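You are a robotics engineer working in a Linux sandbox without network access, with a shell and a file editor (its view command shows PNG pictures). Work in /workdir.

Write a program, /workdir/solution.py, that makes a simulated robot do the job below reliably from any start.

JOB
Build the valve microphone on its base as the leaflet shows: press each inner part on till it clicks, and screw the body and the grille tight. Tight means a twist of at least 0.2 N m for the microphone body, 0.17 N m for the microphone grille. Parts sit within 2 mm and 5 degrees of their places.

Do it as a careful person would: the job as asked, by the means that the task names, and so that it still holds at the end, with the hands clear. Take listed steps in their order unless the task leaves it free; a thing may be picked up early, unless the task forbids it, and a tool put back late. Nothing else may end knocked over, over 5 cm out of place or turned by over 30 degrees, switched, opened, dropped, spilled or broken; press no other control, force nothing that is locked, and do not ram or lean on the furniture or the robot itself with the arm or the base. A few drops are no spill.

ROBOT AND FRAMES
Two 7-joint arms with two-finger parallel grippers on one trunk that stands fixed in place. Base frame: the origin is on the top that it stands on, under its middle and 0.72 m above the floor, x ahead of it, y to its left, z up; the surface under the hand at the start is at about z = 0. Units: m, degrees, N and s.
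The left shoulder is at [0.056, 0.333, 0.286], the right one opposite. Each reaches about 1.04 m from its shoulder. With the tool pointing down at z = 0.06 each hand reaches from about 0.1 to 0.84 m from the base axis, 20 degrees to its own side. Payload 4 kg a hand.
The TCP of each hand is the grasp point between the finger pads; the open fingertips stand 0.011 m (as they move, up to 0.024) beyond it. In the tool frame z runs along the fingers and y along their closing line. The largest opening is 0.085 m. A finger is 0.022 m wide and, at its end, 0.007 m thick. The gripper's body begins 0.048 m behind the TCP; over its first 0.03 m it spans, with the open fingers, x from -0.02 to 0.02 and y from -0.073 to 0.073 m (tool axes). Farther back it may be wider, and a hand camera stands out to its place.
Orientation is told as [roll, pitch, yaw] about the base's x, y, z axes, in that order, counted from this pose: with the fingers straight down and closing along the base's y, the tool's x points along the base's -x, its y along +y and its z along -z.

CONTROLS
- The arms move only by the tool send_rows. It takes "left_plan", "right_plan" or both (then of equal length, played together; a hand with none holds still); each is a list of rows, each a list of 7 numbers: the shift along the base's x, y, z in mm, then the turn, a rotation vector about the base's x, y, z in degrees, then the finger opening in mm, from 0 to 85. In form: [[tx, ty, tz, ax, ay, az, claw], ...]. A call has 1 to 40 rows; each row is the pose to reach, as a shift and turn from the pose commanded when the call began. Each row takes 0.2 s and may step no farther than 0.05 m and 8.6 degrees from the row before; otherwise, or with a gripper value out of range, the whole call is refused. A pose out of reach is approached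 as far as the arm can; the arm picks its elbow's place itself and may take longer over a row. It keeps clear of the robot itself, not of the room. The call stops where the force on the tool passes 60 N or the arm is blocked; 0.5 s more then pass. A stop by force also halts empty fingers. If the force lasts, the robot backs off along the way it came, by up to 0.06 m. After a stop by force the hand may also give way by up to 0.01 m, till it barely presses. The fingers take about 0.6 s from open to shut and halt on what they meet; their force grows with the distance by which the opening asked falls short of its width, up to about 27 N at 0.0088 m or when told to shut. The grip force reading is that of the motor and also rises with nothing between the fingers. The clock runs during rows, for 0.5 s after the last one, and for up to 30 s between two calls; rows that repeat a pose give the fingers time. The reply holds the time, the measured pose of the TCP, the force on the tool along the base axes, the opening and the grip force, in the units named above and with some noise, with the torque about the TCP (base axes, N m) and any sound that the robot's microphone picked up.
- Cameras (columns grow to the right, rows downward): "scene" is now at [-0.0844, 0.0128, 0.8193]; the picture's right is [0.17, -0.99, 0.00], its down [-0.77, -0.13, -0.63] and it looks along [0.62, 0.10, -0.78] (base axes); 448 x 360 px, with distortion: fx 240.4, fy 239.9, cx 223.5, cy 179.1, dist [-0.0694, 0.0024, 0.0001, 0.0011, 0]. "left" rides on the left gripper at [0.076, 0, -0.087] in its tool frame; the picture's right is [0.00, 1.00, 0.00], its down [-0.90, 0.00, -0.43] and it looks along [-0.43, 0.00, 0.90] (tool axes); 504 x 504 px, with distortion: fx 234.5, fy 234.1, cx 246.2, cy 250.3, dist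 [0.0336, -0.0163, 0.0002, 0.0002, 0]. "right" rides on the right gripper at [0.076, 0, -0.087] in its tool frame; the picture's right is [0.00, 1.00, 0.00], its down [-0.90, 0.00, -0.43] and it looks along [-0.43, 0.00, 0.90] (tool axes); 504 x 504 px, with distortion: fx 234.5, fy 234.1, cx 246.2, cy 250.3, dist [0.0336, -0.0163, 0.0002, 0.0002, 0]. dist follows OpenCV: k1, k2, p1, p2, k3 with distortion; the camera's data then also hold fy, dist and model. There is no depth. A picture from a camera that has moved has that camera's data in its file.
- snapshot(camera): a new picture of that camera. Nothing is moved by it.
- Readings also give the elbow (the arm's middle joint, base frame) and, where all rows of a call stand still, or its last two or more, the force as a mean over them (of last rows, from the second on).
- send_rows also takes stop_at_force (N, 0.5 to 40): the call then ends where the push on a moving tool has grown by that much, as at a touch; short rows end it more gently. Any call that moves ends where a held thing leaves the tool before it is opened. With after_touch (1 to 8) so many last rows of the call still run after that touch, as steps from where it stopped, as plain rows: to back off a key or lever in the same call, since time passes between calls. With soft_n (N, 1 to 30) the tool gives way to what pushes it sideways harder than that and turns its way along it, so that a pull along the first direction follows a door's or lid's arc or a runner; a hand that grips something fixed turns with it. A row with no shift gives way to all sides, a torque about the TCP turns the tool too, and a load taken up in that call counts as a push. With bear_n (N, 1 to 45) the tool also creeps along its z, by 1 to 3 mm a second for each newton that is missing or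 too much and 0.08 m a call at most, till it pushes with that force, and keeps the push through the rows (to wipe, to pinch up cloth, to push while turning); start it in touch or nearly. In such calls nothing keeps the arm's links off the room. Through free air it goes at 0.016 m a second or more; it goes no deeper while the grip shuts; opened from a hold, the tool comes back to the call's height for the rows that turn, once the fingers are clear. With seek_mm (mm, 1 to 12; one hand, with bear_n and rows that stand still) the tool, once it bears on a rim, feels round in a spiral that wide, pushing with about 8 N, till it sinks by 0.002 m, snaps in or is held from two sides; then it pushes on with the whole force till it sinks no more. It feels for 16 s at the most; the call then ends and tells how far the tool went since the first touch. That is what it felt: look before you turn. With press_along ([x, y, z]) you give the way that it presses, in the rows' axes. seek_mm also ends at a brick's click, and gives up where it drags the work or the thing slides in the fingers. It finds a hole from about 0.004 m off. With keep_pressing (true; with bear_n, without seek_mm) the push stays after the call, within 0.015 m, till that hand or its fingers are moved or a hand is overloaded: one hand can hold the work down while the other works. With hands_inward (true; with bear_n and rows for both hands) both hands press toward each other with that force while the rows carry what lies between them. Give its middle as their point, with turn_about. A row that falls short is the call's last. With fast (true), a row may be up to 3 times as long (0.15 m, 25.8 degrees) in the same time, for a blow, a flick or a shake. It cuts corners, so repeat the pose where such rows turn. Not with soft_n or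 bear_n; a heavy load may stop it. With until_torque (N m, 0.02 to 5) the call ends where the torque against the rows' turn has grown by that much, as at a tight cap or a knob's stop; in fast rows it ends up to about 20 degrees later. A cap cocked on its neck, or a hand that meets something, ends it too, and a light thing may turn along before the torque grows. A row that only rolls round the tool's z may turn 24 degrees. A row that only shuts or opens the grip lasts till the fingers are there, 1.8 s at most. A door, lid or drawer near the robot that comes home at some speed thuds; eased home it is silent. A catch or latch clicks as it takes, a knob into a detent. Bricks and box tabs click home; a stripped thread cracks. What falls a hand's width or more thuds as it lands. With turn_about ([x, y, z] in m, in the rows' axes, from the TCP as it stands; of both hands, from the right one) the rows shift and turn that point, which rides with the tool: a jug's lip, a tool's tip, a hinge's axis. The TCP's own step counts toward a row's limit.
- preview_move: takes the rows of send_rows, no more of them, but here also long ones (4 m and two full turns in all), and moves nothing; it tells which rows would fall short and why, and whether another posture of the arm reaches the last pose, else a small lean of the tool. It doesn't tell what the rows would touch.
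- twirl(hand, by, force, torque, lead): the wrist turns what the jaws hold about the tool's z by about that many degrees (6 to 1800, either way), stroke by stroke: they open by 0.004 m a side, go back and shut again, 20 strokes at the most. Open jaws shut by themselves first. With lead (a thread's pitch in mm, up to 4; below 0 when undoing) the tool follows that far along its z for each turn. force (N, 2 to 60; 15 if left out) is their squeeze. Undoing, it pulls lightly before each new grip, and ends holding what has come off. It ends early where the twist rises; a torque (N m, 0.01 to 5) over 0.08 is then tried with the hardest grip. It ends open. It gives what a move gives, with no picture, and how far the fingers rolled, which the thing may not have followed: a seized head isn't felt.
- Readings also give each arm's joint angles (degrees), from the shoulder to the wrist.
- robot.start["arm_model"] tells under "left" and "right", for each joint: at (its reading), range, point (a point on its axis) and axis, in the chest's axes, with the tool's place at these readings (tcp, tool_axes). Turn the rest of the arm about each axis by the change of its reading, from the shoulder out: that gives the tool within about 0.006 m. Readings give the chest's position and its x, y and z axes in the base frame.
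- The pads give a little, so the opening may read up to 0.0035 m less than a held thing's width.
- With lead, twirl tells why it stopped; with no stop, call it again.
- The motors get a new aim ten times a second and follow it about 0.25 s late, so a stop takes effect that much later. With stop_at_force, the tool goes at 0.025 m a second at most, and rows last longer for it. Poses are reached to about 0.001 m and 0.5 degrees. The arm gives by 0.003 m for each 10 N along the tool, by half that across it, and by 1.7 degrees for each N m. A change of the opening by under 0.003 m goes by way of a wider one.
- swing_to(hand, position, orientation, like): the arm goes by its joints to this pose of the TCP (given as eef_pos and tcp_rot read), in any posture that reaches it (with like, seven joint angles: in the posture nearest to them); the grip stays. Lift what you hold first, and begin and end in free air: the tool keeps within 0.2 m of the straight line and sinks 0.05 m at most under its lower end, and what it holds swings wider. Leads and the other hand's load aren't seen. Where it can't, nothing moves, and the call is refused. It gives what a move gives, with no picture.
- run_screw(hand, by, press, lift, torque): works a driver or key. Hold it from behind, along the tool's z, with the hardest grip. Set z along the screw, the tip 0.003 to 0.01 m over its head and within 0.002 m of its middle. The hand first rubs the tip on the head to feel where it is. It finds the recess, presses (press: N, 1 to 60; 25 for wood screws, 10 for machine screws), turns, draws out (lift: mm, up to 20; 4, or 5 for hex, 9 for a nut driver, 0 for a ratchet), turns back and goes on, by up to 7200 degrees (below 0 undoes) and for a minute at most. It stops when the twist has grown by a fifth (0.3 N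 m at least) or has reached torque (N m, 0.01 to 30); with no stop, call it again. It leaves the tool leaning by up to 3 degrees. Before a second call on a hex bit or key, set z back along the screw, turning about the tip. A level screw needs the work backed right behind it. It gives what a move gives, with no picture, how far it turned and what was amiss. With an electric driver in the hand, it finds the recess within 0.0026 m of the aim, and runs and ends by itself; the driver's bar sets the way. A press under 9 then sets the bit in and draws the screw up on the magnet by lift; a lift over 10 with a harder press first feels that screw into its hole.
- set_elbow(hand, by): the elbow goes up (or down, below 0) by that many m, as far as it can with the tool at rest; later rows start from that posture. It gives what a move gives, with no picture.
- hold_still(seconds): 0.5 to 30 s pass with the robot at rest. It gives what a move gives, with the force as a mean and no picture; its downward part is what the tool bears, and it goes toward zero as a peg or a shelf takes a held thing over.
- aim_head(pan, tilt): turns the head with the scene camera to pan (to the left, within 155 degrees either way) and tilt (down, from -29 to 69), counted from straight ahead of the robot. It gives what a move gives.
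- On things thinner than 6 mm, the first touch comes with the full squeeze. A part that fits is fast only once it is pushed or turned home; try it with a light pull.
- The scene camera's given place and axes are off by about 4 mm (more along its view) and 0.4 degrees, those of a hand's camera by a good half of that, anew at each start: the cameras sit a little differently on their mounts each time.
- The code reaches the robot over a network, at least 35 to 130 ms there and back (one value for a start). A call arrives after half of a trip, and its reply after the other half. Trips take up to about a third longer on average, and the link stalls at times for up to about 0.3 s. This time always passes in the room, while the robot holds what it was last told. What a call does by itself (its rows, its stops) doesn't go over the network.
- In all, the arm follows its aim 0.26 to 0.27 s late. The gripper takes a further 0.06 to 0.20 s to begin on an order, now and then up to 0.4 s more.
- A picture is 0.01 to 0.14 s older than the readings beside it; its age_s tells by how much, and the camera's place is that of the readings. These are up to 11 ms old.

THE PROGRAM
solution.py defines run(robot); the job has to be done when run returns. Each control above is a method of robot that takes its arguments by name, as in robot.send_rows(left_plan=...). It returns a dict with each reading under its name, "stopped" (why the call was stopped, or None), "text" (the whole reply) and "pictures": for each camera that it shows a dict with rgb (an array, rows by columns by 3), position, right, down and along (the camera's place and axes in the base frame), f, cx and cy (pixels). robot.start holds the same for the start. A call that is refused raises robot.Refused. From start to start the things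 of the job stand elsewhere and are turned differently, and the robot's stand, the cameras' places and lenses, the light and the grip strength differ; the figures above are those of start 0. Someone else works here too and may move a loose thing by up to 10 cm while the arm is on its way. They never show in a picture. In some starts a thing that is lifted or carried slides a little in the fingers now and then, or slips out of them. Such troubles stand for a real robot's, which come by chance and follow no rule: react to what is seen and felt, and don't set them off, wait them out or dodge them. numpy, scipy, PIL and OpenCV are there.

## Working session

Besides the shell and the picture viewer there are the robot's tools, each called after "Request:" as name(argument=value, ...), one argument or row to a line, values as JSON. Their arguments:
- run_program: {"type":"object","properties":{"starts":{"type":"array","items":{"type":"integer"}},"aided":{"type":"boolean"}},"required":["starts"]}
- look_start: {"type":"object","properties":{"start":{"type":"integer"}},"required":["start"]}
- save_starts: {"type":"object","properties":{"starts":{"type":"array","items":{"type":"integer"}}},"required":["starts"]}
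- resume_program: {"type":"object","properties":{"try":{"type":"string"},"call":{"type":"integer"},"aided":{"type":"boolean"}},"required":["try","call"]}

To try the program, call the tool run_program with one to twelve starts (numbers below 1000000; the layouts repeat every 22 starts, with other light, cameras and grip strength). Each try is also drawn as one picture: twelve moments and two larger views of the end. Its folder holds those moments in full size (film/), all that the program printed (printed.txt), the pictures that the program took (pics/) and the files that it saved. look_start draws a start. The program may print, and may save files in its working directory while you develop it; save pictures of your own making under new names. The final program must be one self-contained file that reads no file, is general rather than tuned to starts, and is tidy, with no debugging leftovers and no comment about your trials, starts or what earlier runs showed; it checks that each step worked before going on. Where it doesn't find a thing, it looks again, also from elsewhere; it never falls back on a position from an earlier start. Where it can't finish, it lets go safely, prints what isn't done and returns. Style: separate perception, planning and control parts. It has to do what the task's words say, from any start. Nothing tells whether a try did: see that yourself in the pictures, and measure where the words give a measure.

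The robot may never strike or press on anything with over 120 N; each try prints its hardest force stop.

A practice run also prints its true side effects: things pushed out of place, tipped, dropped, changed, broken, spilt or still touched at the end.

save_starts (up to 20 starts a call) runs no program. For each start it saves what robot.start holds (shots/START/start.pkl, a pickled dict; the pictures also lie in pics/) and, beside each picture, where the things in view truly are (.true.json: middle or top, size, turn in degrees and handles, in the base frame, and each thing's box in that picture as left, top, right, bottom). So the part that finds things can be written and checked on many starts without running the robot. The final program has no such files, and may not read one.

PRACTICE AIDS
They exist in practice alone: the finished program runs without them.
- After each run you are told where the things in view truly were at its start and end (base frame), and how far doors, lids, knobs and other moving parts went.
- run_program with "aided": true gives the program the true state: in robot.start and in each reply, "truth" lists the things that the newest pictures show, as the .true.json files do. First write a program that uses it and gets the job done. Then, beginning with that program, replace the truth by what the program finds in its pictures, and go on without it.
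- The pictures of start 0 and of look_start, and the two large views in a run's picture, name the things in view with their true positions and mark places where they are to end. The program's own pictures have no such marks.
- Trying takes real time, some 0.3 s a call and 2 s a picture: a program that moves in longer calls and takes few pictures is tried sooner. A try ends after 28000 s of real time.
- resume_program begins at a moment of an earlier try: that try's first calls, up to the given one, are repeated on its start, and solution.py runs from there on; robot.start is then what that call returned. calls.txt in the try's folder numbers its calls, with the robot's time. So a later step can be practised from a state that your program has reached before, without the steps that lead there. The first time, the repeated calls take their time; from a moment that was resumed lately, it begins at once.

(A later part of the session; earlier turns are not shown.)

View /workdir/view/a.png

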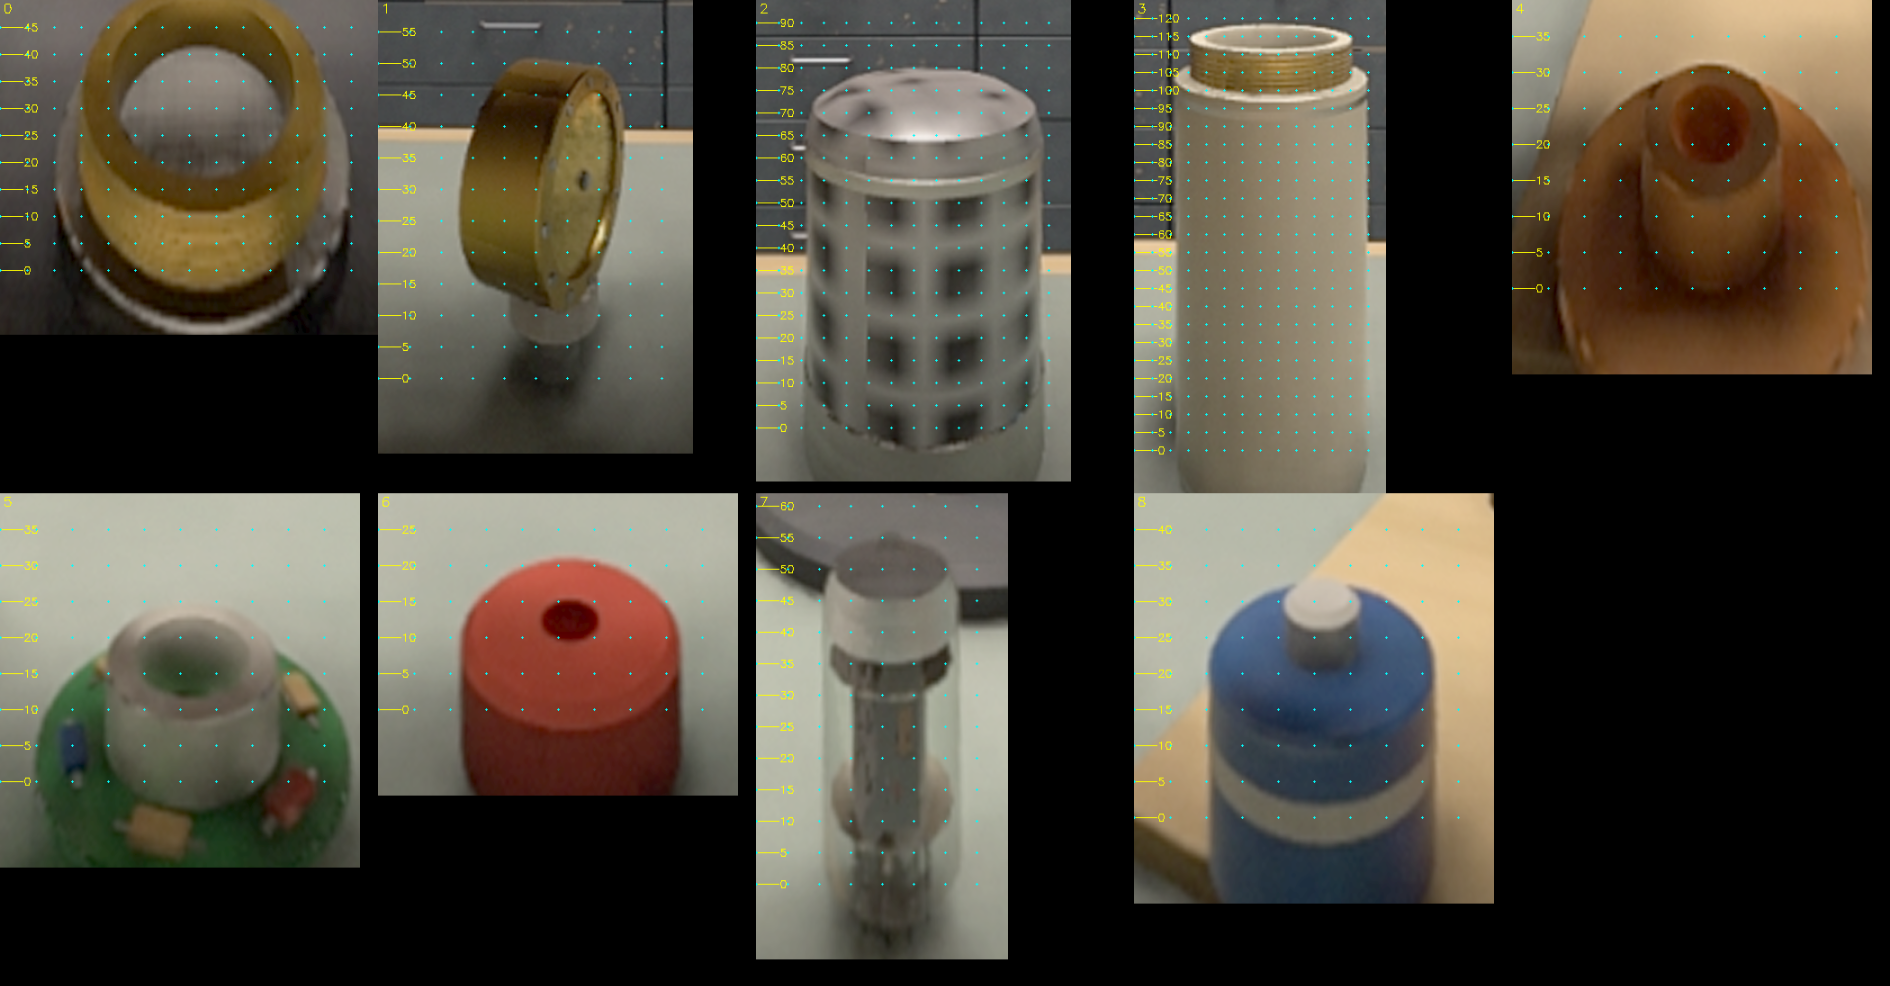

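```bash
cd /workdir; mkdir -p src; cat > src/00_head.py <<'EOF'
"""Builds the valve microphone on its base.

The file has four parts:
  1. geometry and the models of the parts,
  2. perception: pictures -> where the parts, the base and the leaflet are,
  3. planning: kinematics, clearance, paths, views and grasps,
  4. control: moving, gripping, pressing, screwing, and the job itself.
Lengths are in metres and angles in degrees unless a name says otherwise.
"""
import heapq
import itertools
from dataclasses import dataclass, field, replace

import cv2
import numpy as np
from scipy import ndimage
from scipy.spatial.transform import Rotation

# =====================================================================================
# Geometry
# =====================================================================================

UP = np.array([0.0, 0.0, 1.0])
TOOL_DOWN = np.diag([-1.0, 1.0, -1.0])      # the tool's axes at roll, pitch, yaw = 0


def unit(v):
    v = np.asarray(v, float)
    return v / np.maximum(np.linalg.norm(v, axis=-1, keepdims=True), 1e-12)


def length(v):
    return np.linalg.norm(v, axis=-1)


def angle_between(a, b):
    return np.degrees(np.arccos(np.clip(np.sum(unit(a) * unit(b), axis=-1), -1, 1)))


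def wrap(angle):
    return (angle + 180.0) % 360.0 - 180.0


def heading(angle):
    """Level unit vector(s) at this angle from the base's x."""
    a = np.radians(angle)
    return np.stack([np.cos(a), np.sin(a), np.zeros_like(a)], axis=-1)


def turn(axis, angle):
    """Rotation matrix (or a stack of them) about an axis."""
    return Rotation.from_rotvec(unit(axis) * np.radians(angle)[..., None]).as_matrix()


def turn_z(angle):
    return turn(UP, angle)


def turn_y(angle):
    return turn([0.0, 1.0, 0.0], angle)


def rotation_vector(R):
    return Rotation.from_matrix(R).as_rotvec(degrees=True)


def frame_along(axis, hint=(0.31, 0.95, 0.0)):
    """A rotation matrix with this z axis and its y axis as near to the hint as can be."""
    z = unit(axis)
    x = np.cross(hint, z)
    x = unit(x if length(x) > 1e-3 else np.cross(UP, z))
    return np.stack([x, np.cross(z, x), z], axis=-1)


@dataclass
class Pose:
    """A frame: its origin p and its axes, the columns of R."""
    p: np.ndarray
    R: np.ndarray

    @property
    def axis(self):
        return self.R[..., 2]

    @property
    def tilt(self):
        return float(angle_between(self.axis, UP))

    def __matmul__(self, other):
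        return Pose(self.p + (self.R @ other.p[..., None])[..., 0], self.R @ other.R)

    def __getitem__(self, index):
        return Pose(self.p[index], self.R[index])

    def inverse(self):
        back = np.swapaxes(self.R, -1, -2)
        return Pose(-(back @ self.p[..., None])[..., 0], back)

    def to_world(self, points):
        return points @ np.swapaxes(self.R, -1, -2) + self.p[..., None, :]

    def to_local(self, points):
        return (points - self.p) @ self.R

    def shifted(self, by):
        return Pose(self.p + by, self.R)

    def backed(self, distance):
        return Pose(self.p - distance * self.axis, self.R)
EOF
cat > src/30_kin.py <<'EOF'


# =====================================================================================
# Planning: kinematics
# =====================================================================================

SIDES = ("left", "right")
MIRROR = {"left": 1.0, "right": -1.0}
SHOULDER = {side: np.array([0.06, 0.33 * MIRROR[side], 0.2858]) for side in SIDES}
UPPER_ARM, FOREARM, WRIST_TO_TCP = 0.4208, 0.3143, 0.3095
JOINT_LOW = np.array([-160.0, -115.0, -160.0, 9.0, -160.0, -111.0, -160.0])
JOINT_HIGH = np.array([160.0, 115.0, 160.0, 140.0, 160.0, 111.0, 160.0])
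FLANGE = np.diag([-1.0, -1.0, 1.0])
PARK = np.array([-75.0, 8.0, 0.0, 82.0, 0.0, 85.0, 0.0])


def forward(side, q):
    """Elbow, wrist and tool pose for joint angles q (..., 7)."""
    m = MIRROR[side]
    q = np.moveaxis(np.asarray(q, float), -1, 0)
    upper = turn_z(-m * q[0]) @ turn_y(q[1]) @ turn_z(m * q[2])
    lower = upper @ turn_y(q[3])
    R = lower @ turn_z(m * q[4]) @ turn_y(q[5]) @ turn_z(m * q[6]) @ FLANGE
    elbow = SHOULDER[side] + UPPER_ARM * upper[..., 2]
    wrist = elbow + FOREARM * lower[..., 2]
    return elbow, wrist, Pose(wrist + WRIST_TO_TCP * R[..., 2], R)


def inverse(side, tool):
    """Joint angles, elbow at its highest, for tool pose(s), and whether they are in range."""
    m = MIRROR[side]
    w = tool.p - WRIST_TO_TCP * tool.axis - SHOULDER[side]
    d = length(w)
    bend = (d ** 2 - UPPER_ARM ** 2 - FOREARM ** 2) / (2 * UPPER_ARM * FOREARM)
    lift = (d ** 2 + UPPER_ARM ** 2 - FOREARM ** 2) / (2 * UPPER_ARM * d)
    azimuth = np.degrees(np.arctan2(w[..., 1], w[..., 0]))
    q4 = np.degrees(np.arccos(np.clip(bend, -1, 1)))
    q2 = angle_between(w, UP) - np.degrees(np.arccos(np.clip(lift, -1, 1)))
    M = np.swapaxes(turn_z(azimuth) @ turn_y(q2 + q4), -1, -2) @ tool.R @ FLANGE
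    q5 = np.degrees(np.arctan2(M[..., 1, 2], M[..., 0, 2]))
    q6 = np.degrees(np.arccos(np.clip(M[..., 2, 2], -1, 1)))
    q7 = np.degrees(np.arctan2(M[..., 2, 1], -M[..., 2, 0]))
    flip = np.abs(q5) > 100
    q = np.stack([-m * azimuth, q2, np.zeros_like(q2), q4, m * wrap(q5 + 180 * flip),
                  np.where(flip, -q6, q6), m * wrap(q7 + 180 * flip)], axis=-1)
    return q, np.all((q > JOINT_LOW) & (q < JOINT_HIGH), axis=-1)


def leaning_tool(side, point, lean):
    """The tool at a point, leaning away from the shoulder, its camera on the far side."""
    out = np.asarray(point) - SHOULDER[side]
    azimuth = np.degrees(np.arctan2(out[..., 1], out[..., 0]))
    return Pose(np.asarray(point, float), turn_z(azimuth + 180) @ turn_y(lean) @ TOOL_DOWN)
EOF
cat > exp/s1.py <<'EOF'
import pickle
class H:
    def __init__(s,robot,side): s.robot=robot; s.side=side; s.up(robot.start)
    def up(s,r):
        s.r=r; s.pose=Pose(np.array(r[s.side+'_eef_pos']),Rotation.from_euler('xyz',r[s.side+'_tcp_rot'],degrees=True).as_matrix()@TOOL_DOWN); s.q=np.array(r[s.side+'_joint angles'])
    def rows(s,T):
        rows=np.c_[(T.p-s.pose.p)*1000,rotation_vector(T.R@s.pose.R.T),np.full(len(T.p),85.)].tolist()
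        r=s.robot.send_rows(**{s.side+'_plan':rows+rows[-1:]}); s.up(r)
        print(s.side,'err',np.round((s.pose.p-T.p[-1])*1000,1),np.round(s.q),r['time_s'],r['stopped'],[l for l in r['text'].split('\n') if 'reach' in l])
    def joint(s,q):
        Q=s.q+np.linspace(0,1,200)[:,None]*(q-s.q); T=forward(s.side,Q)[2]
        c=np.r_[0,np.cumsum(np.maximum(length(np.diff(T.p,axis=0))/0.04,length(rotation_vector(T.R[1:]@np.swapaxes(T.R[:-1],1,2)))/7))]
        n=int(np.ceil(c[-1])); idx=np.minimum(np.searchsorted(c,np.linspace(0,c[-1],n+1)[1:]),199); s.rows(T[idx])
    def swing(s,q):
        T=forward(s.side,q)[2]
        r=s.robot.swing_to(hand=s.side,position=T.p.tolist(),orientation=Rotation.from_matrix(T.R@TOOL_DOWN).as_euler('xyz',degrees=True).tolist(),like=q.tolist()); s.up(r); print('swing',r['time_s'],s.q,r['stopped'])
def run(robot):
    Hs=[H(robot,s) for s in SIDES]; log=[]; T={}
    def snap(cam,h=None):
        r=robot.snapshot(camera=cam); log.append((cam,r['pictures'][cam],None if h is None else (h.pose.p,h.pose.R,0.085),{x.side:x.q for x in Hs}))
        for t in r['truth']: T[t['name']]=t
    plans={}
    for h in Hs: plans[h.side+'_plan']=[[0,0,(0.40-h.pose.p[2])*1000*i/4,0,0,0,85] for i in (1,2,3,4)]
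    r=robot.send_rows(**plans)
    for h in Hs: h.up(r)
    for h in Hs: h.swing(PARK)
    robot.aim_head(pan=0,tilt=58); snap('scene')
    for h in Hs:
        m=MIRROR[h.side]; snap(h.side,h)
        for p,lean in [((0.48,0.48,0.37),18),((0.74,0.20,0.37),30),((0.48,0.10,0.37),20),((0.25,0.12,0.38),15)]:
            q,ok=inverse(h.side,leaning_tool(h.side,np.array(p)*[1,m,1],lean)); print(q.round(),ok)
            h.joint(q); snap(h.side,h)
        h.joint(PARK)
    pickle.dump((log,T),open('survey.pkl','wb'))
EOF
cat src/00_head.py src/30_kin.py > /tmp/t.py; cat >> /tmp/t.py <<'EOF'
for side in SIDES:
    print(forward(side,PARK)[2].p)
    for p,lean in [((0.48,0.48,0.37),18),((0.74,0.20,0.37),30),((0.48,0.10,0.37),20),((0.25,0.12,0.38),15)]:
        T=leaning_tool(side,np.array(p)*[1,MIRROR[side],1],lean); q,ok=inverse(side,T); F=forward(side,q)[2]; print(q.round(),ok,np.abs(F.p-T.p).max(),np.abs(F.R-T.R).max())
print(forward('left',[-50.1, 30.2, -81.4, 92.3, 30.1, 83.6, 146.3])[2], forward('right',[43.4, 20.9, -2.9, 84.9, 1.1, 74.3, 133.6])[2])
EOF
python3 /tmp/t.py; cat src/00_head.py src/30_kin.py exp/s1.py > solution.py
```

```text
[0.16348588 0.71621457 0.39418254]
[-20.   5.   0.  92.   0.  65.  -0.] True 2.220446049250313e-16 3.3306690738754696e-16
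[11. 32.  0. 59.  0. 59.  0.] True 2.220446049250313e-16 3.3306690738754696e-16
[29.  8.  0. 89.  0. 62. -0.] True 1.1102230246251565e-16 2.7755575615628914e-16
[ 48. -15.   0. 108.   0.  73.  -0.] True 5.551115123125783e-17 3.3306690738754696e-16
[ 0.16348588 -0.71621457  0.39418254]
[-20.   5.   0.  92.  -0.  65.  -0.] True 2.220446049250313e-16 2.220446049250313e-16
[11. 32.  0. 59. -0. 59. -0.] True 2.220446049250313e-16 3.3306690738754696e-16
[29.  8.  0. 89. -0. 62. -0.] True 1.1102230246251565e-16 2.220446049250313e-16
[ 48. -15.   0. 108.  -0.  73.  -0.] True 1.249000902703301e-16 2.7755575615628914e-16
Pose(p=array([0.45659948, 0.31952679, 0.30546367]), R=array([[-9.99996757e-01, -1.47911129e-03,  2.07306850e-03],
       [-1.47877340e-03,  9.99998893e-01,  1.64510117e-04],
       [-2.07330953e-03,  1.61443985e-04, -9.99997838e-01]])) Pose(p=array([ 0.37747394, -0.00819085,  0.28397886]), R=array([[-9.99999827e-01, -1.48894268e-04, -5.68665910e-04],
       [-1.48202956e-04,  9.99999250e-01, -1.21552184e-03],
       [ 5.68846468e-04, -1.21543736e-03, -9.99999100e-01]]))
```

Request:
run_program(
  starts=[44,45,46,47,48,49,50,51,52,53,54],
  aided=true,
)

```text
start 44: the program ran to its end; ended at 51 s after 25 calls; force stops 0; side effects: none; picture: runs/010_start44/film.png
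truly, at the start (base frame, m): microphone base middle [0.583, 0.27, 0.018], turned -2.0 degrees; output transformer middle [0.83, 0.319, 0.017], turned -167.0 degrees; round circuit board middle [0.77, 0.173, 0.01], turned 152.0 degrees; microphone valve middle [1.013, 0.03, 0.027], turned -152.0 degrees; valve damper middle [0.595, 0.018, 0.008], turned 131.0 degrees; microphone body middle [0.399, 0.327, 0.057], turned -36.0 degrees; capsule mount middle [0.338, 0.236, 0.011], turned 136.0 degrees; microphone capsule middle [0.341, 0.127, 0.033], turned 45.0 degrees; microphone grille middle [0.367, 0.053, 0.046], turned -142.0 degrees; microphone shell board middle [0.342, 0.122, 0.01], turned -176.0 degrees; microphone leaflet middle [0.751, -0.184, 0.133], turned -159.0 degrees
truly, at the end (base frame, m): microphone base middle [0.583, 0.27, 0.018], turned -2.0 degrees; output transformer middle [0.83, 0.319, 0.017], turned -167.0 degrees; round circuit board middle [0.77, 0.173, 0.01], turned 152.0 degrees; microphone valve middle [1.013, 0.03, 0.027], turned -152.0 degrees; valve damper middle [0.595, 0.018, 0.008], turned 131.0 degrees; microphone body middle [0.399, 0.327, 0.057], turned -36.0 degrees; capsule mount middle [0.338, 0.236, 0.011], turned 136.0 degrees; microphone capsule middle [0.341, 0.127, 0.033], turned 45.0 degrees; microphone grille middle [0.367, 0.053, 0.046], turned -142.0 degrees
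swing 10.6 [-75.9   8.1  -0.7  81.8   0.   85.2   0.2] None
swing 18.3 [-74.6   8.    0.7  82.   -0.2  85.1   0.3] None
[-20.   5.   0.  92.   0.  65.  -0.] True
left err [-0.3 -0.6 -0.8] [-40.   6. -24.  92.   4.  64.  -4.] 22.8 None []
[11. 32.  0. 59.  0. 59.  0.] True
left err [ 0.1 -0.5  0. ] [ -4.  36. -32.  58.  24.  62. -12.] 25.7 None []
[29.  8.  0. 89.  0. 62. -0.] True
left err [ 0.   1.2 -0.4] [ -5.  12. -42.  88.  11.  63. -10.] 28.2 None []
[ 48. -15.   0. 108.   0.  73.  -0.] True
left err [-0.8  0.1  2.3] [ -1. -19. -30. 106. -15.  76.  21.] 30.5 None []
left err [ 0.8 -0.4 -1.6] [-53.   8.  27.  83.  -4.  85.   4.] 35.2 None []
[-20.   5.   0.  92.  -0.  65.  -0.] True
right err [-0.3 -0.8  0.2] [-44.   6. -27.  92.   4.  64.  -3.] 38.4 None []
[11. 32.  0. 59. -0. 59. -0.] True
right err [-0.2  0.6 -0.2] [ -3.  35. -30.  58.  23.  61. -12.] 41.5 None []
[29.  8.  0. 89. -0. 62. -0.] True
right err [ 0.1  0.6 -0.1] [ -3.  12. -40.  88.  11.  63.  -9.] 44.0 None []
[ 48. -15.   0. 108.  -0.  73.  -0.] True
right err [-0.5 -0.1  0.7] [ -1. -19. -30. 107. -15.  76.  21.] 46.4 None []
right err [ 0.8 -1.5 -0.8] [-53.   8.  27.  82.  -4.  86.   4.] 51.3 None []

start 45: the program ran to its end; ended at 51 s after 25 calls; force stops 0; side effects: none; picture: runs/010_start45/film.png
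truly, at the start (base frame, m): microphone base middle [0.489, 0.2, 0.018], turned 112.0 degrees; output transformer middle [0.667, 0.132, 0.017], turned -173.0 degrees; round circuit board middle [0.748, 0.176, 0.019], turned -156.0 degrees; microphone valve middle [0.799, 0.278, 0.027], turned 128.0 degrees; valve damper middle [0.944, 0.135, 0.008], turned -37.0 degrees; microphone body middle [0.394, 0.049, 0.057], turned -35.0 degrees; capsule mount middle [0.264, 0.019, 0.011], turned -77.0 degrees; microphone capsule middle [0.31, 0.19, 0.024], turned -113.0 degrees; microphone grille middle [0.201, 0.281, 0.037], turned 111.0 degrees; microphone shell board middle [0.219, 0.126, 0.01], turned 180.0 degrees; microphone leaflet middle [0.609, -0.194, 0.133], turned 179.0 degrees
truly, at the end (base frame, m): microphone base middle [0.489, 0.2, 0.018], turned 112.0 degrees; output transformer middle [0.667, 0.132, 0.017], turned -173.0 degrees; round circuit board middle [0.748, 0.176, 0.019], turned -156.0 degrees; microphone valve middle [0.799, 0.278, 0.027], turned 128.0 degrees; microphone body middle [0.394, 0.049, 0.057], turned -35.0 degrees; capsule mount middle [0.264, 0.019, 0.011], turned -77.0 degrees; microphone capsule middle [0.31, 0.19, 0.024], turned -113.0 degrees; microphone grille middle [0.201, 0.281, 0.037], turned 111.0 degrees
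swing 9.4 [-75.2   7.9  -0.1  82.1   0.1  84.9  -0.1] None
swing 17.0 [-76.2   8.1  -1.   81.9   0.   85.2   0. ] None
[-20.   5.   0.  92.   0.  65.  -0.] True
left err [-0.2  0.9 -0.2] [-44.   7. -28.  91.   5.  65.  -4.] 21.9 None []
[11. 32.  0. 59.  0. 59.  0.] True
left err [-1.  -0.6  0.4] [ -4.  35. -30.  58.  23.  61. -13.] 24.9 None []
[29.  8.  0. 89.  0. 62. -0.] True
left err [-0.1  0.1  2.1] [ -5.  12. -41.  88.  10.  63.  -8.] 27.5 None []
[ 48. -15.   0. 108.   0.  73.  -0.] True
left err [ 2.  -0.6 -2.6] [ -1. -18. -31. 107. -14.  75.  20.] 29.9 None []
left err [-1.   1.4 -0.5] [-53.   8.  27.  82.  -4.  86.   5.] 34.7 None []
[-20.   5.   0.  92.  -0.  65.  -0.] True
right err [ 1.2  0.5 -0.3] [-41.   7. -24.  91.   4.  65.  -3.] 38.1 None []
[11. 32.  0. 59. -0. 59. -0.] True
right err [0.5 0.5 0.7] [ -4.  35. -32.  58.  24.  61. -13.] 41.3 None []
[29.  8.  0. 89. -0. 62. -0.] True
right err [-1.3 -0.8 -0.8] [ -5.  12. -42.  88.  11.  63. -10.] 43.9 None []
[ 48. -15.   0. 108.  -0.  73.  -0.] True
right err [ 0.6 -0.2  0.5] [ -1. -19. -30. 107. -15.  75.  21.] 46.3 None []
right err [-0.6 -1.5  0.2] [-53.   8.  28.  82.  -4.  86.   5.] 51.1 None []

start 46: the program ran to its end; ended at 50 s after 25 calls; force stops 0; side effects: none; picture: runs/010_start46/film.png
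truly, at the start (base frame, m): microphone base middle [0.575, -0.097, 0.018], turned -174.0 degrees; output transformer middle [0.457, -0.514, 0.017], turned 119.0 degrees; round circuit board middle [0.453, -0.415, 0.019], turned -72.0 degrees; microphone valve middle [0.456, -0.25, 0.027], turned -173.0 degrees; valve damper middle [0.386, -0.416, 0.012], turned -110.0 degrees; microphone body middle [0.349, 0.029, 0.057], turned 134.0 degrees; capsule mount middle [0.46, 0.152, 0.02], turned -11.0 degrees; microphone capsule middle [0.341, 0.255, 0.024], turned 56.0 degrees; microphone grille middle [0.595, 0.158, 0.037], turned -87.0 degrees; microphone insides board middle [0.48, -0.39, 0.009], turned 90.0 degrees; microphone shell board middle [0.48, 0.23, 0.01], turned 90.0 degrees; microphone leaflet middle [0.178, -0.045, 0.133], turned 86.0 degrees
truly, at the end (base frame, m): microphone base middle [0.575, -0.097, 0.018], turned -174.0 degrees; output transformer middle [0.457, -0.514, 0.017], turned 119.0 degrees; round circuit board middle [0.453, -0.415, 0.019], turned -72.0 degrees; microphone valve middle [0.456, -0.25, 0.027], turned -173.0 degrees; valve damper middle [0.386, -0.416, 0.012], turned -110.0 degrees; microphone body middle [0.349, 0.029, 0.057], turned 134.0 degrees; capsule mount middle [0.46, 0.152, 0.02], turned -11.0 degrees; microphone capsule middle [0.341, 0.255, 0.024], turned 56.0 degrees; microphone grille middle [0.595, 0.158, 0.037], turned -87.0 degrees
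swing 9.3 [-74.3   8.    1.1  82.   -0.1  85.1   0.2] None
swing 17.2 [-74.    8.    1.6  82.   -0.4  85.1   0.4] None
[-20.   5.   0.  92.   0.  65.  -0.] True
left err [ 0.2 -0.7 -1.4] [-44.   7. -27.  92.   4.  65.  -4.] 21.9 None []
[11. 32.  0. 59.  0. 59.  0.] True
left err [-0.5 -0.4  2.4] [ -4.  35. -30.  58.  23.  62. -12.] 24.9 None []
[29.  8.  0. 89.  0. 62. -0.] True
left err [ 1.4  0.1 -1.5] [ -4.  12. -40.  88.  11.  63.  -9.] 27.5 None []
[ 48. -15.   0. 108.   0.  73.  -0.] True
left err [-1.7 -0.2  2.1] [ -1. -19. -30. 107. -15.  76.  20.] 29.8 None []
left err [2.  1.2 0.3] [-52.   8.  28.  82.  -5.  86.   5.] 34.5 None []
[-20.   5.   0.  92.  -0.  65.  -0.] True
right err [ 0.  -0.4  0.5] [-43.   7. -26.  91.   4.  65.  -3.] 37.6 None []
[11. 32.  0. 59. -0. 59. -0.] True
right err [1.1 0.9 1.2] [ -4.  35. -31.  58.  24.  62. -13.] 40.7 None []
[29.  8.  0. 89. -0. 62. -0.] True
right err [-1.2  0.7 -1.5] [ -5.  12. -42.  88.  11.  63. -10.] 43.2 None []
[ 48. -15.   0. 108.  -0.  73.  -0.] True
right err [-0.4 -1.9 -0.1] [  0. -19. -29. 107. -14.  75.  20.] 45.5 None []
right err [-2.2  0.9 -0.5] [-52.   8.  28.  83.  -4.  86.   5.] 50.2 None []

start 47: the program ran to its end; ended at 50 s after 25 calls; force stops 0; side effects: none; picture: runs/010_start47/film.png
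truly, at the start (base frame, m): microphone base middle [0.189, 0.127, 0.018], turned 25.0 degrees; output transformer middle [0.184, 0.501, 0.015], turned -5.0 degrees; round circuit board middle [0.311, 0.526, 0.01], turned 38.0 degrees; microphone valve middle [0.177, 0.315, 0.036], turned -105.0 degrees; valve damper middle [0.13, 0.272, 0.008], turned 161.0 degrees; microphone body middle [0.297, -0.253, 0.066], turned 39.0 degrees; capsule mount middle [0.076, -0.237, 0.011], turned 46.0 degrees; microphone capsule middle [0.143, -0.347, 0.024], turned 100.0 degrees; microphone grille middle [0.224, -0.037, 0.037], turned 171.0 degrees; microphone leaflet middle [0.547, 0.13, 0.133], turned -95.0 degrees; microphone insides board middle [0.22, 0.39, 0.009], turned -90.0 degrees
truly, at the end (base frame, m): microphone base middle [0.189, 0.127, 0.018], turned 25.0 degrees; output transformer middle [0.184, 0.501, 0.015], turned -5.0 degrees; round circuit board middle [0.311, 0.526, 0.01], turned 38.0 degrees; microphone valve middle [0.177, 0.315, 0.036], turned -105.0 degrees; valve damper middle [0.13, 0.272, 0.008], turned 161.0 degrees; microphone body middle [0.297, -0.253, 0.066], turned 39.0 degrees; capsule mount middle [0.076, -0.237, 0.011], turned 46.0 degrees; microphone capsule middle [0.143, -0.347, 0.024], turned 100.0 degrees; microphone grille middle [0.224, -0.037, 0.037], turned 171.0 degrees
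swing 9.1 [-75.1   7.8   0.2  82.4  -0.1  84.6   0.2] None
swing 16.7 [-75.4   8.1   0.1  82.   -0.3  85.1   0.7] None
[-20.   5.   0.  92.   0.  65.  -0.] True
left err [ 0.1  0.7 -0.3] [-44.   7. -28.  91.   5.  65.  -4.] 21.4 None []
[11. 32.  0. 59.  0. 59.  0.] True
left err [ 0.3  1.  -2. ] [ -4.  35. -31.  59.  23.  61. -13.] 24.3 None []
[29.  8.  0. 89.  0. 62. -0.] True
left err [-2.8  0.6  2.5] [ -5.  11. -41.  88.  11.  64.  -9.] 26.9 None []
[ 48. -15.   0. 108.   0.  73.  -0.] True
left err [ 4.6 -2.8 -1. ] [ -1. -18. -31. 106. -14.  75.  20.] 29.2 None []
left err [-2.8 -1.7 -0.4] [-53.   8.  27.  83.  -4.  85.   4.] 34.0 None []
[-20.   5.   0.  92.  -0.  65.  -0.] True
right err [-1.8 -0.4 -0.1] [-40.   6. -23.  92.   4.  64.  -3.] 37.2 None []
[11. 32.  0. 59. -0. 59. -0.] True
right err [1.2 0.9 1.1] [ -4.  36. -31.  57.  24.  62. -13.] 40.1 None []
[29.  8.  0. 89. -0. 62. -0.] True
right err [-3.3 -2.8  0.5] [ -5.  11. -42.  89.  11.  63.  -9.] 42.7 None []
[ 48. -15.   0. 108.  -0.  73.  -0.] True
right err [ 6.7  3.4 -0.1] [ -2. -18. -32. 106. -14.  75.  20.] 45.1 None []
right err [-5.  -0.7 -2.2] [-54.   8.  27.  83.  -4.  85.   5.] 49.8 None []

start 48: the program ran to its end; ended at 50 s after 25 calls; force stops 0; side effects: none; picture: runs/010_start48/film.png
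truly, at the start (base frame, m): microphone base middle [0.509, -0.021, 0.018], turned 67.0 degrees; output transformer middle [0.276, -0.249, 0.02], turned -29.0 degrees; round circuit board middle [0.12, -0.141, 0.014], turned 47.0 degrees; microphone valve middle [0.331, -0.225, 0.027], turned -24.0 degrees; valve damper middle [0.402, 0.086, 0.008], turned -63.0 degrees; microphone body middle [0.684, 0.264, 0.066], turned -41.0 degrees; capsule mount middle [0.699, 0.182, 0.02], turned -58.0 degrees; microphone capsule middle [0.461, 0.201, 0.024], turned -28.0 degrees; microphone grille middle [0.538, 0.165, 0.037], turned 148.0 degrees; microphone leaflet middle [0.224, 0.207, 0.133], turned 44.0 degrees; microphone insides board middle [0.239, -0.15, 0.009], turned 44.0 degrees; microphone shell board middle [0.692, 0.263, 0.01], turned 27.0 degrees
truly, at the end (base frame, m): microphone base middle [0.509, -0.021, 0.018], turned 67.0 degrees; output transformer middle [0.276, -0.249, 0.02], turned -29.0 degrees; round circuit board middle [0.12, -0.141, 0.014], turned 47.0 degrees; microphone valve middle [0.331, -0.225, 0.027], turned -24.0 degrees; valve damper middle [0.402, 0.086, 0.008], turned -63.0 degrees; microphone body middle [0.684, 0.264, 0.066], turned -41.0 degrees; capsule mount middle [0.699, 0.182, 0.02], turned -58.0 degrees; microphone capsule middle [0.461, 0.201, 0.024], turned -28.0 degrees; microphone grille middle [0.538, 0.165, 0.037], turned 148.0 degrees
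swing 9.8 [-73.    8.1   2.5  81.9  -0.2  85.3   0.4] None
swing 17.9 [-74.1   7.9   1.2  82.2   0.   84.8   0.4] None
[-20.   5.   0.  92.   0.  65.  -0.] True
left err [-1.6 -0.8  0.8] [-43.   6. -26.  92.   3.  65.  -3.] 22.1 None []
[11. 32.  0. 59.  0. 59.  0.] True
left err [2.6 0.6 0.8] [ -4.  36. -31.  57.  24.  62. -13.] 25.1 None []
[29.  8.  0. 89.  0. 62. -0.] True
left err [-1.6  3.  -0.3] [ -6.  11. -42.  89.  11.  62.  -8.] 27.6 None []
[ 48. -15.   0. 108.   0.  73.  -0.] True
left err [-0.4 -3.   0.6] [  0. -18. -30. 106. -14.  75.  19.] 29.8 None []
left err [ 0.8 -0.4 -4.3] [-52.   8.  28.  84.  -4.  84.   4.] 34.5 None []
[-20.   5.   0.  92.  -0.  65.  -0.] True
right err [ 2.7  1.1 -0.9] [-43.   7. -26.  91.   4.  65.  -4.] 37.7 None []
[11. 32.  0. 59. -0. 59. -0.] True
right err [-2.5  0.1  1.9] [ -4.  35. -32.  58.  24.  62. -13.] 40.5 None []
[29.  8.  0. 89. -0. 62. -0.] True
right err [-0.2 -0.7 -0.6] [ -4.  12. -40.  88.  10.  63.  -8.] 43.0 None []
[ 48. -15.   0. 108.  -0.  73.  -0.] True
right err [-0.5 -0.  -1.7] [ -1. -19. -31. 107. -15.  75.  21.] 45.2 None []
right err [2.5 1.4 4.3] [-52.   8.  27.  82.  -4.  86.   4.] 50.0 None []

start 49: the program ran to its end; ended at 51 s after 25 calls; force stops 0; side effects: none; picture: runs/010_start49/film.png
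truly, at the start (base frame, m): microphone base middle [0.473, 0.116, 0.018], turned 177.0 degrees; output transformer middle [0.272, -0.142, 0.026], turned -62.0 degrees; round circuit board middle [0.371, 0.005, 0.01], turned 123.0 degrees; microphone valve middle [0.298, 0.079, 0.027], turned -143.0 degrees; valve damper middle [0.482, -0.206, 0.008], turned 127.0 degrees; microphone body middle [0.8, 0.233, 0.057], turned -20.0 degrees; capsule mount middle [0.794, 0.377, 0.015], turned 31.0 degrees; microphone capsule middle [0.675, 0.129, 0.024], turned 92.0 degrees; microphone grille middle [0.627, 0.204, 0.037], turned 66.0 degrees; microphone leaflet middle [0.279, 0.283, 0.133], turned 51.0 degrees; microphone insides board middle [0.246, -0.147, 0.009], turned 37.0 degrees; microphone shell board middle [0.703, 0.324, 0.01], turned 47.0 degrees
truly, at the end (base frame, m): microphone base middle [0.473, 0.116, 0.018], turned 177.0 degrees; output transformer middle [0.272, -0.142, 0.026], turned -62.0 degrees; round circuit board middle [0.371, 0.005, 0.01], turned 123.0 degrees; microphone valve middle [0.298, 0.079, 0.027], turned -143.0 degrees; valve damper middle [0.482, -0.206, 0.008], turned 127.0 degrees; microphone body middle [0.8, 0.233, 0.057], turned -20.0 degrees; capsule mount middle [0.794, 0.377, 0.015], turned 31.0 degrees; microphone capsule middle [0.675, 0.129, 0.024], turned 92.0 degrees; microphone grille middle [0.627, 0.204, 0.037], turned 66.0 degrees
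swing 10.1 [-75.7   7.8  -0.5  82.3  -0.1  84.7  -0.1] None
swing 17.6 [-72.8   8.1   2.9  81.9  -0.5  85.3   0.5] None
[-20.   5.   0.  92.   0.  65.  -0.] True
left err [ 0.5 -1.4  1.3] [-40.   7. -24.  91.   4.  66.  -4.] 22.1 None []
[11. 32.  0. 59.  0. 59.  0.] True
left err [-0.7  1.8  0.5] [ -5.  35. -32.  58.  24.  61. -12.] 25.2 None []
[29.  8.  0. 89.  0. 62. -0.] True
left err [-0.2 -0.8 -1.4] [ -5.  12. -42.  88.  11.  63. -10.] 27.8 None []
[ 48. -15.   0. 108.   0.  73.  -0.] True
left err [-0.6  0.5 -1.2] [  0. -18. -30. 107. -14.  75.  19.] 30.2 None []
left err [ 1.9 -1.6  0. ] [-51.   8.  28.  83.  -4.  86.   5.] 35.1 None []
[-20.   5.   0.  92.  -0.  65.  -0.] True
right err [ 1.3 -0.   0.2] [-42.   6. -25.  92.   4.  64.  -3.] 38.5 None []
[11. 32.  0. 59. -0. 59. -0.] True
right err [-3.3  1.2 -0.6] [ -4.  35. -32.  59.  24.  61. -13.] 41.4 None []
[29.  8.  0. 89. -0. 62. -0.] True
right err [ 2.9 -1.6  0.7] [ -4.  12. -40.  88.  10.  63.  -9.] 44.0 None []
[ 48. -15.   0. 108.  -0.  73.  -0.] True
right err [-1.3  0.3  0.2] [ -1. -19. -31. 107. -15.  75.  21.] 46.4 None []
right err [-0.4  0.8 -0.5] [-53.   8.  27.  83.  -4.  85.   5.] 51.3 None []

start 50: the program ran to its end; ended at 50 s after 25 calls; force stops 0; side effects: none; picture: runs/010_start50/film.png
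truly, at the start (base frame, m): microphone base middle [0.596, 0.131, 0.018], turned 4.0 degrees; output transformer middle [0.67, -0.002, 0.017], turned -41.0 degrees; round circuit board middle [0.765, 0.288, 0.01], turned 116.0 degrees; microphone valve middle [0.578, 0.019, 0.027], turned -60.0 degrees; valve damper middle [0.734, 0.132, 0.008], turned -110.0 degrees; microphone body middle [0.351, 0.258, 0.057], turned 176.0 degrees; capsule mount middle [0.173, -0.01, 0.011], turned 133.0 degrees; microphone capsule middle [0.1, 0.155, 0.024], turned -162.0 degrees; microphone grille middle [0.498, 0.299, 0.037], turned 60.0 degrees; microphone leaflet middle [0.541, -0.181, 0.133], turned -167.0 degrees; microphone shell board middle [0.22, 0.13, 0.01], turned 180.0 degrees
truly, at the end (base frame, m): microphone base middle [0.596, 0.131, 0.018], turned 4.0 degrees; output transformer middle [0.67, -0.002, 0.017], turned -41.0 degrees; round circuit board middle [0.765, 0.288, 0.01], turned 116.0 degrees; microphone valve middle [0.578, 0.019, 0.027], turned -60.0 degrees; valve damper middle [0.734, 0.132, 0.008], turned -110.0 degrees; microphone body middle [0.351, 0.258, 0.057], turned 176.0 degrees; capsule mount middle [0.173, -0.01, 0.011], turned 133.0 degrees; microphone capsule middle [0.1, 0.155, 0.024], turned -162.0 degrees; microphone grille middle [0.498, 0.299, 0.037], turned 60.0 degrees
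swing 10.0 [-73.7   7.9   1.8  82.1  -0.2  85.1   0.5] None
swing 17.5 [-74.4   8.    1.2  82.1  -0.4  85.1   0.6] None
[-20.   5.   0.  92.   0.  65.  -0.] True
left err [ 1.1 -1.5 -0.8] [-42.   6. -26.  92.   4.  64.  -4.] 21.9 None []
[11. 32.  0. 59.  0. 59.  0.] True
left err [-0.6  2.3  0.3] [ -4.  35. -32.  58.  24.  62. -13.] 25.0 None []
[29.  8.  0. 89.  0. 62. -0.] True
left err [0.9 0.8 0.1] [ -3.  12. -40.  88.  11.  63.  -9.] 27.5 None []
[ 48. -15.   0. 108.   0.  73.  -0.] True
left err [-0.4 -3.4  0.3] [ -1. -18. -31. 106. -14.  75.  19.] 29.7 None []
left err [-0.3  2.   0.2] [-52.   8.  28.  82.  -4.  86.   5.] 34.5 None []
[-20.   5.   0.  92.  -0.  65.  -0.] True
right err [ 0.4 -1.1 -1.6] [-44.   7. -27.  92.   4.  64.  -4.] 37.6 None []
[11. 32.  0. 59. -0. 59. -0.] True
right err [-1.2  1.2  5.2] [ -3.  35. -30.  57.  23.  63. -12.] 40.5 None []
[29.  8.  0. 89. -0. 62. -0.] True
right err [ 1.3  1.6 -3.7] [ -4.  12. -41.  89.  12.  62. -10.] 43.0 None []
[ 48. -15.   0. 108.  -0.  73.  -0.] True
right err [ 0.4 -2.2  2.5] [ -1. -19. -30. 107. -15.  76.  22.] 45.2 None []
right err [-1.1  0.1 -3.9] [-52.   8.  27.  83.  -4.  85.   4.] 49.9 None []

start 51: the program ran to its end; ended at 50 s after 25 calls; force stops 0; side effects: none; picture: runs/010_start51/film.png
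truly, at the start (base frame, m): microphone base middle [0.164, -0.138, 0.018], turned -88.0 degrees; output transformer middle [0.189, 0.021, 0.017], turned 146.0 degrees; round circuit board middle [0.329, 0.265, 0.01], turned 169.0 degrees; microphone valve middle [0.166, 0.283, 0.027], turned -19.0 degrees; valve damper middle [0.115, 0.059, 0.008], turned 46.0 degrees; microphone body middle [0.384, -0.434, 0.026], turned 90.0 degrees; capsule mount middle [0.291, -0.315, 0.011], turned 54.0 degrees; microphone capsule middle [0.192, -0.322, 0.024], turned 148.0 degrees; microphone grille middle [0.305, -0.062, 0.037], turned 143.0 degrees; microphone leaflet middle [0.504, -0.035, 0.133], turned -103.0 degrees; microphone shell board middle [0.22, -0.43, 0.01], turned -90.0 degrees
truly, at the end (base frame, m): microphone base middle [0.164, -0.138, 0.018], turned -88.0 degrees; output transformer middle [0.189, 0.021, 0.017], turned 146.0 degrees; round circuit board middle [0.329, 0.265, 0.01], turned 169.0 degrees; microphone valve middle [0.166, 0.283, 0.027], turned -19.0 degrees; valve damper middle [0.115, 0.059, 0.008], turned 46.0 degrees; microphone body middle [0.384, -0.434, 0.026], turned 90.0 degrees; capsule mount middle [0.291, -0.315, 0.011], turned 54.0 degrees; microphone capsule middle [0.192, -0.322, 0.024], turned 148.0 degrees; microphone grille middle [0.305, -0.062, 0.037], turned 143.0 degrees
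swing 9.4 [-74.9   7.9   0.5  82.   -0.2  84.9   0.2] None
swing 17.5 [-80.1   8.4  -6.1  81.6   1.1  85.2  -1.1] None
[-20.   5.   0.  92.   0.  65.  -0.] True
left err [0.1 0.4 0.8] [-44.   7. -28.  91.   4.  65.  -4.] 21.9 None []
[11. 32.  0. 59.  0. 59.  0.] True
left err [1.5 1.3 1. ] [ -4.  35. -30.  58.  23.  62. -12.] 24.9 None []
[29.  8.  0. 89.  0. 62. -0.] True
left err [-0.8 -0.1 -0.5] [ -4.  12. -41.  88.  11.  63.  -9.] 27.4 None []
[ 48. -15.   0. 108.   0.  73.  -0.] True
left err [-0.8 -2.3 -1.2] [ -1. -18. -31. 107. -15.  75.  20.] 29.6 None []
left err [-1.6  1.5  0.9] [-53.   8.  27.  82.  -4.  86.   5.] 34.2 None []
[-20.   5.   0.  92.  -0.  65.  -0.] True
right err [-1.1  1.1 -1.6] [-45.   6. -28.  92.   4.  64.  -3.] 37.5 None []
[11. 32.  0. 59. -0. 59. -0.] True
right err [-0.6 -0.9  0.9] [ -4.  35. -31.  57.  24.  62. -12.] 40.4 None []
[29.  8.  0. 89. -0. 62. -0.] True
right err [ 1.8 -1.6  0.6] [ -5.  12. -42.  88.  11.  63.  -9.] 42.8 None []
[ 48. -15.   0. 108.  -0.  73.  -0.] True
right err [-1.8  0.7  1.4] [  1. -18. -30. 107. -14.  75.  20.] 45.0 None []
right err [1.9 2.5 0. ] [-51.   8.  28.  83.  -4.  85.   4.] 49.8 None []

start 52: the program ran to its end; ended at 50 s after 25 calls; force stops 0; side effects: none; picture: runs/010_start52/film.png
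truly, at the start (base frame, m): microphone base middle [0.425, 0.049, 0.018], turned -16.0 degrees; output transformer middle [0.801, 0.119, 0.026], turned 58.0 degrees; round circuit board middle [0.708, 0.023, 0.01], turned 61.0 degrees; microphone valve middle [0.513, 0.243, 0.027], turned 14.0 degrees; valve damper middle [0.864, 0.141, 0.017], turned -33.0 degrees; microphone body middle [0.476, 0.314, 0.057], turned 148.0 degrees; capsule mount middle [0.24, 0.28, 0.011], turned 103.0 degrees; microphone capsule middle [0.268, -0.002, 0.024], turned -139.0 degrees; microphone grille middle [0.431, 0.216, 0.037], turned -33.0 degrees; microphone leaflet middle [0.603, -0.197, 0.133], turned 178.0 degrees; microphone shell board middle [0.201, 0.124, 0.01], turned 175.0 degrees
truly, at the end (base frame, m): microphone base middle [0.425, 0.049, 0.018], turned -16.0 degrees; output transformer middle [0.801, 0.119, 0.026], turned 58.0 degrees; round circuit board middle [0.708, 0.023, 0.01], turned 61.0 degrees; microphone valve middle [0.513, 0.243, 0.027], turned 14.0 degrees; valve damper middle [0.864, 0.141, 0.017], turned -33.0 degrees; microphone body middle [0.476, 0.314, 0.057], turned 148.0 degrees; capsule mount middle [0.24, 0.28, 0.011], turned 103.0 degrees; microphone capsule middle [0.268, -0.002, 0.024], turned -139.0 degrees; microphone grille middle [0.431, 0.216, 0.037], turned -33.0 degrees
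swing 10.1 [-73.7   8.    1.7  82.   -0.2  85.    0.3] None
swing 17.9 [-74.2   8.    1.3  82.   -0.2  85.    0.6] None
[-20.   5.   0.  92.   0.  65.  -0.] True
left err [-0.7 -0.1  0. ] [-43.   6. -26.  92.   4.  65.  -3.] 22.2 None []
[11. 32.  0. 59.  0. 59.  0.] True
left err [ 1.5  0.7 -0.6] [ -3.  35. -30.  57.  23.  62. -12.] 25.1 None []
[29.  8.  0. 89.  0. 62. -0.] True
left err [-1.1 -0.4  0.4] [ -4.  11. -40.  89.  10.  62.  -9.] 27.6 None []
[ 48. -15.   0. 108.   0.  73.  -0.] True
left err [-0.2 -0.8  0.5] [ -1. -19. -31. 107. -15.  75.  20.] 29.9 None []
left err [-0.7  0.7 -0.2] [-53.   8.  28.  83.  -4.  85.   5.] 34.7 None []
[-20.   5.   0.  92.  -0.  65.  -0.] True
right err [-0.3 -0.6 -0.7] [-44.   7. -27.  92.   4.  65.  -4.] 37.7 None []
[11. 32.  0. 59. -0. 59. -0.] True
right err [1.3 0.4 0.1] [ -3.  35. -30.  58.  23.  61. -12.] 40.6 None []
[29.  8.  0. 89. -0. 62. -0.] True
right err [-2.7  0.5  0.8] [ -4.  11. -40.  88.  11.  63.  -9.] 43.2 None []
[ 48. -15.   0. 108.  -0.  73.  -0.] True
right err [ 1.4 -0.2  0.1] [ -2. -18. -31. 107. -15.  75.  21.] 45.5 None []
right err [ 0.2 -0.4 -0.2] [-53.   8.  27.  83.  -4.  85.   4.] 50.3 None []

start 53: the program ran to its end; ended at 53 s after 25 calls; force stops 0; side effects: none; picture: runs/010_start53/film.png
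truly, at the start (base frame, m): microphone base middle [0.605, 0.202, 0.018], turned -176.0 degrees; output transformer middle [0.657, 0.06, 0.017], turned -62.0 degrees; round circuit board middle [0.728, 0.342, 0.01], turned -112.0 degrees; microphone valve middle [0.724, 0.089, 0.01], turned -92.0 degrees; valve damper middle [0.825, 0.275, 0.008], turned 179.0 degrees; microphone body middle [0.438, 0.114, 0.057], turned -156.0 degrees; capsule mount middle [0.365, 0.034, 0.011], turned -77.0 degrees; microphone capsule middle [0.525, 0.094, 0.024], turned -149.0 degrees; microphone grille middle [0.482, 0.012, 0.037], turned -66.0 degrees; microphone leaflet middle [0.564, -0.17, 0.133], turned -172.0 degrees; microphone shell board middle [0.254, 0.208, 0.01], turned 167.0 degrees
truly, at the end (base frame, m): microphone base middle [0.605, 0.202, 0.018], turned -176.0 degrees; output transformer middle [0.657, 0.06, 0.017], turned -62.0 degrees; round circuit board middle [0.728, 0.342, 0.01], turned -112.0 degrees; microphone valve middle [0.724, 0.089, 0.01], turned -92.0 degrees; valve damper middle [0.825, 0.275, 0.008], turned 179.0 degrees; microphone body middle [0.438, 0.114, 0.057], turned -156.0 degrees; capsule mount middle [0.365, 0.034, 0.011], turned -77.0 degrees; microphone capsule middle [0.525, 0.094, 0.024], turned -149.0 degrees; microphone grille middle [0.482, 0.012, 0.037], turned -66.0 degrees
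swing 10.0 [-74.1   8.2   1.3  81.8  -0.2  85.4   0.2] None
swing 18.6 [-75.8   8.   -0.6  82.    0.   85.    0.2] None
[-20.   5.   0.  92.   0.  65.  -0.] True
left err [ 0.1 -0.2  0.9] [-43.   6. -27.  92.   4.  64.  -4.] 23.5 None []
[11. 32.  0. 59.  0. 59.  0.] True
left err [ 0.4  0.4 -0.9] [ -4.  35. -30.  58.  22.  62. -12.] 26.6 None []
[29.  8.  0. 89.  0. 62. -0.] True
left err [-0.9 -0.7 -0. ] [ -4.  11. -40.  88.  11.  63.  -9.] 29.2 None []
[ 48. -15.   0. 108.   0.  73.  -0.] True
left err [-1.3  1.4  0.2] [ -1. -19. -30. 107. -15.  76.  21.] 31.6 None []
left err [ 0.3 -0.9  0.5] [-52.   8.  28.  83.  -4.  85.   4.] 36.6 None []
[-20.   5.   0.  92.  -0.  65.  -0.] True
right err [-0.8  0.7 -0.4] [-40.   6. -24.  92.   4.  64.  -4.] 39.8 None []
[11. 32.  0. 59. -0. 59. -0.] True
right err [1.3 0.5 0.5] [ -4.  35. -31.  58.  23.  62. -12.] 43.0 None []
[29.  8.  0. 89. -0. 62. -0.] True
right err [-1.7 -1.3 -0.9] [ -4.  12. -41.  89.  11.  63.  -9.] 45.5 None []
[ 48. -15.   0. 108.  -0.  73.  -0.] True
right err [1.1 1.5 0.7] [ -1. -18. -31. 106. -14.  75.  20.] 48.0 None []
right err [-0.4 -1.3 -0.4] [-53.   8.  27.  83.  -4.  85.   5.] 52.9 None []

start 54: the program ran to its end; ended at 50 s after 25 calls; force stops 0; side effects: none; picture: runs/010_start54/film.png
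truly, at the start (base frame, m): microphone base middle [0.599, 0.225, 0.018], turned 173.0 degrees; output transformer middle [0.607, 0.073, 0.017], turned -61.0 degrees; round circuit board middle [0.724, 0.08, 0.01], turned -139.0 degrees; microphone valve middle [0.922, 0.252, 0.027], turned 31.0 degrees; valve damper middle [0.907, 0.068, 0.017], turned -88.0 degrees; microphone body middle [0.135, 0.001, 0.057], turned -25.0 degrees; capsule mount middle [0.363, 0.139, 0.011], turned 163.0 degrees; microphone capsule middle [0.128, 0.177, 0.024], turned -61.0 degrees; microphone grille middle [0.193, 0.132, 0.046], turned -14.0 degrees; microphone leaflet middle [0.586, -0.201, 0.133], turned 178.0 degrees; microphone shell board middle [0.218, 0.143, 0.01], turned 178.0 degrees
truly, at the end (base frame, m): microphone base middle [0.599, 0.225, 0.018], turned 173.0 degrees; output transformer middle [0.607, 0.073, 0.017], turned -61.0 degrees; round circuit board middle [0.724, 0.08, 0.01], turned -139.0 degrees; microphone valve middle [0.922, 0.252, 0.027], turned 31.0 degrees; valve damper middle [0.907, 0.068, 0.017], turned -88.0 degrees; microphone body middle [0.135, 0.001, 0.057], turned -25.0 degrees; capsule mount middle [0.363, 0.139, 0.011], turned 163.0 degrees; microphone capsule middle [0.128, 0.177, 0.024], turned -61.0 degrees; microphone grille middle [0.193, 0.132, 0.046], turned -14.0 degrees
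swing 9.8 [-79.3   8.4  -4.8  81.6   0.8  85.3  -0.6] None
swing 17.4 [-74.5   8.1   0.9  81.9  -0.2  85.1   0.3] None
[-20.   5.   0.  92.   0.  65.  -0.] True
left err [-2.3  0.   2. ] [-44.   6. -27.  92.   4.  65.  -3.] 22.0 None []
[11. 32.  0. 59.  0. 59.  0.] True
left err [ 3.   3.1 -0.1] [ -4.  36. -30.  57.  22.  62. -12.] 25.0 None []
[29.  8.  0. 89.  0. 62. -0.] True
left err [-1.8 -3.  -2.2] [ -3.  12. -40.  89.  11.  63. -10.] 27.7 None []
[ 48. -15.   0. 108.   0.  73.  -0.] True
left err [1.4 0.6 0.1] [ -0. -18. -30. 107. -15.  75.  20.] 29.9 None []
left err [-0.5 -2.  -0.4] [-52.   8.  27.  83.  -4.  85.   4.] 34.6 None []
[-20.   5.   0.  92.  -0.  65.  -0.] True
right err [3.5 1.2 0.7] [-44.   7. -28.  91.   5.  65.  -4.] 37.7 None []
[11. 32.  0. 59. -0. 59. -0.] True
right err [-1.  -1.3 -2. ] [ -4.  35. -31.  58.  23.  61. -13.] 40.7 None []
[29.  8.  0. 89. -0. 62. -0.] True
right err [-2.6 -0.7  2.5] [ -5.  11. -42.  88.  11.  63.  -9.] 43.1 None []
[ 48. -15.   0. 108.  -0.  73.  -0.] True
right err [ 1.5 -0.6 -1. ] [  0. -18. -30. 107. -14.  75.  20.] 45.4 None []
right err [-2.4  1.1 -0.9] [-56.   8.  24.  83.  -4.  85.   4.] 50.1 None []
```

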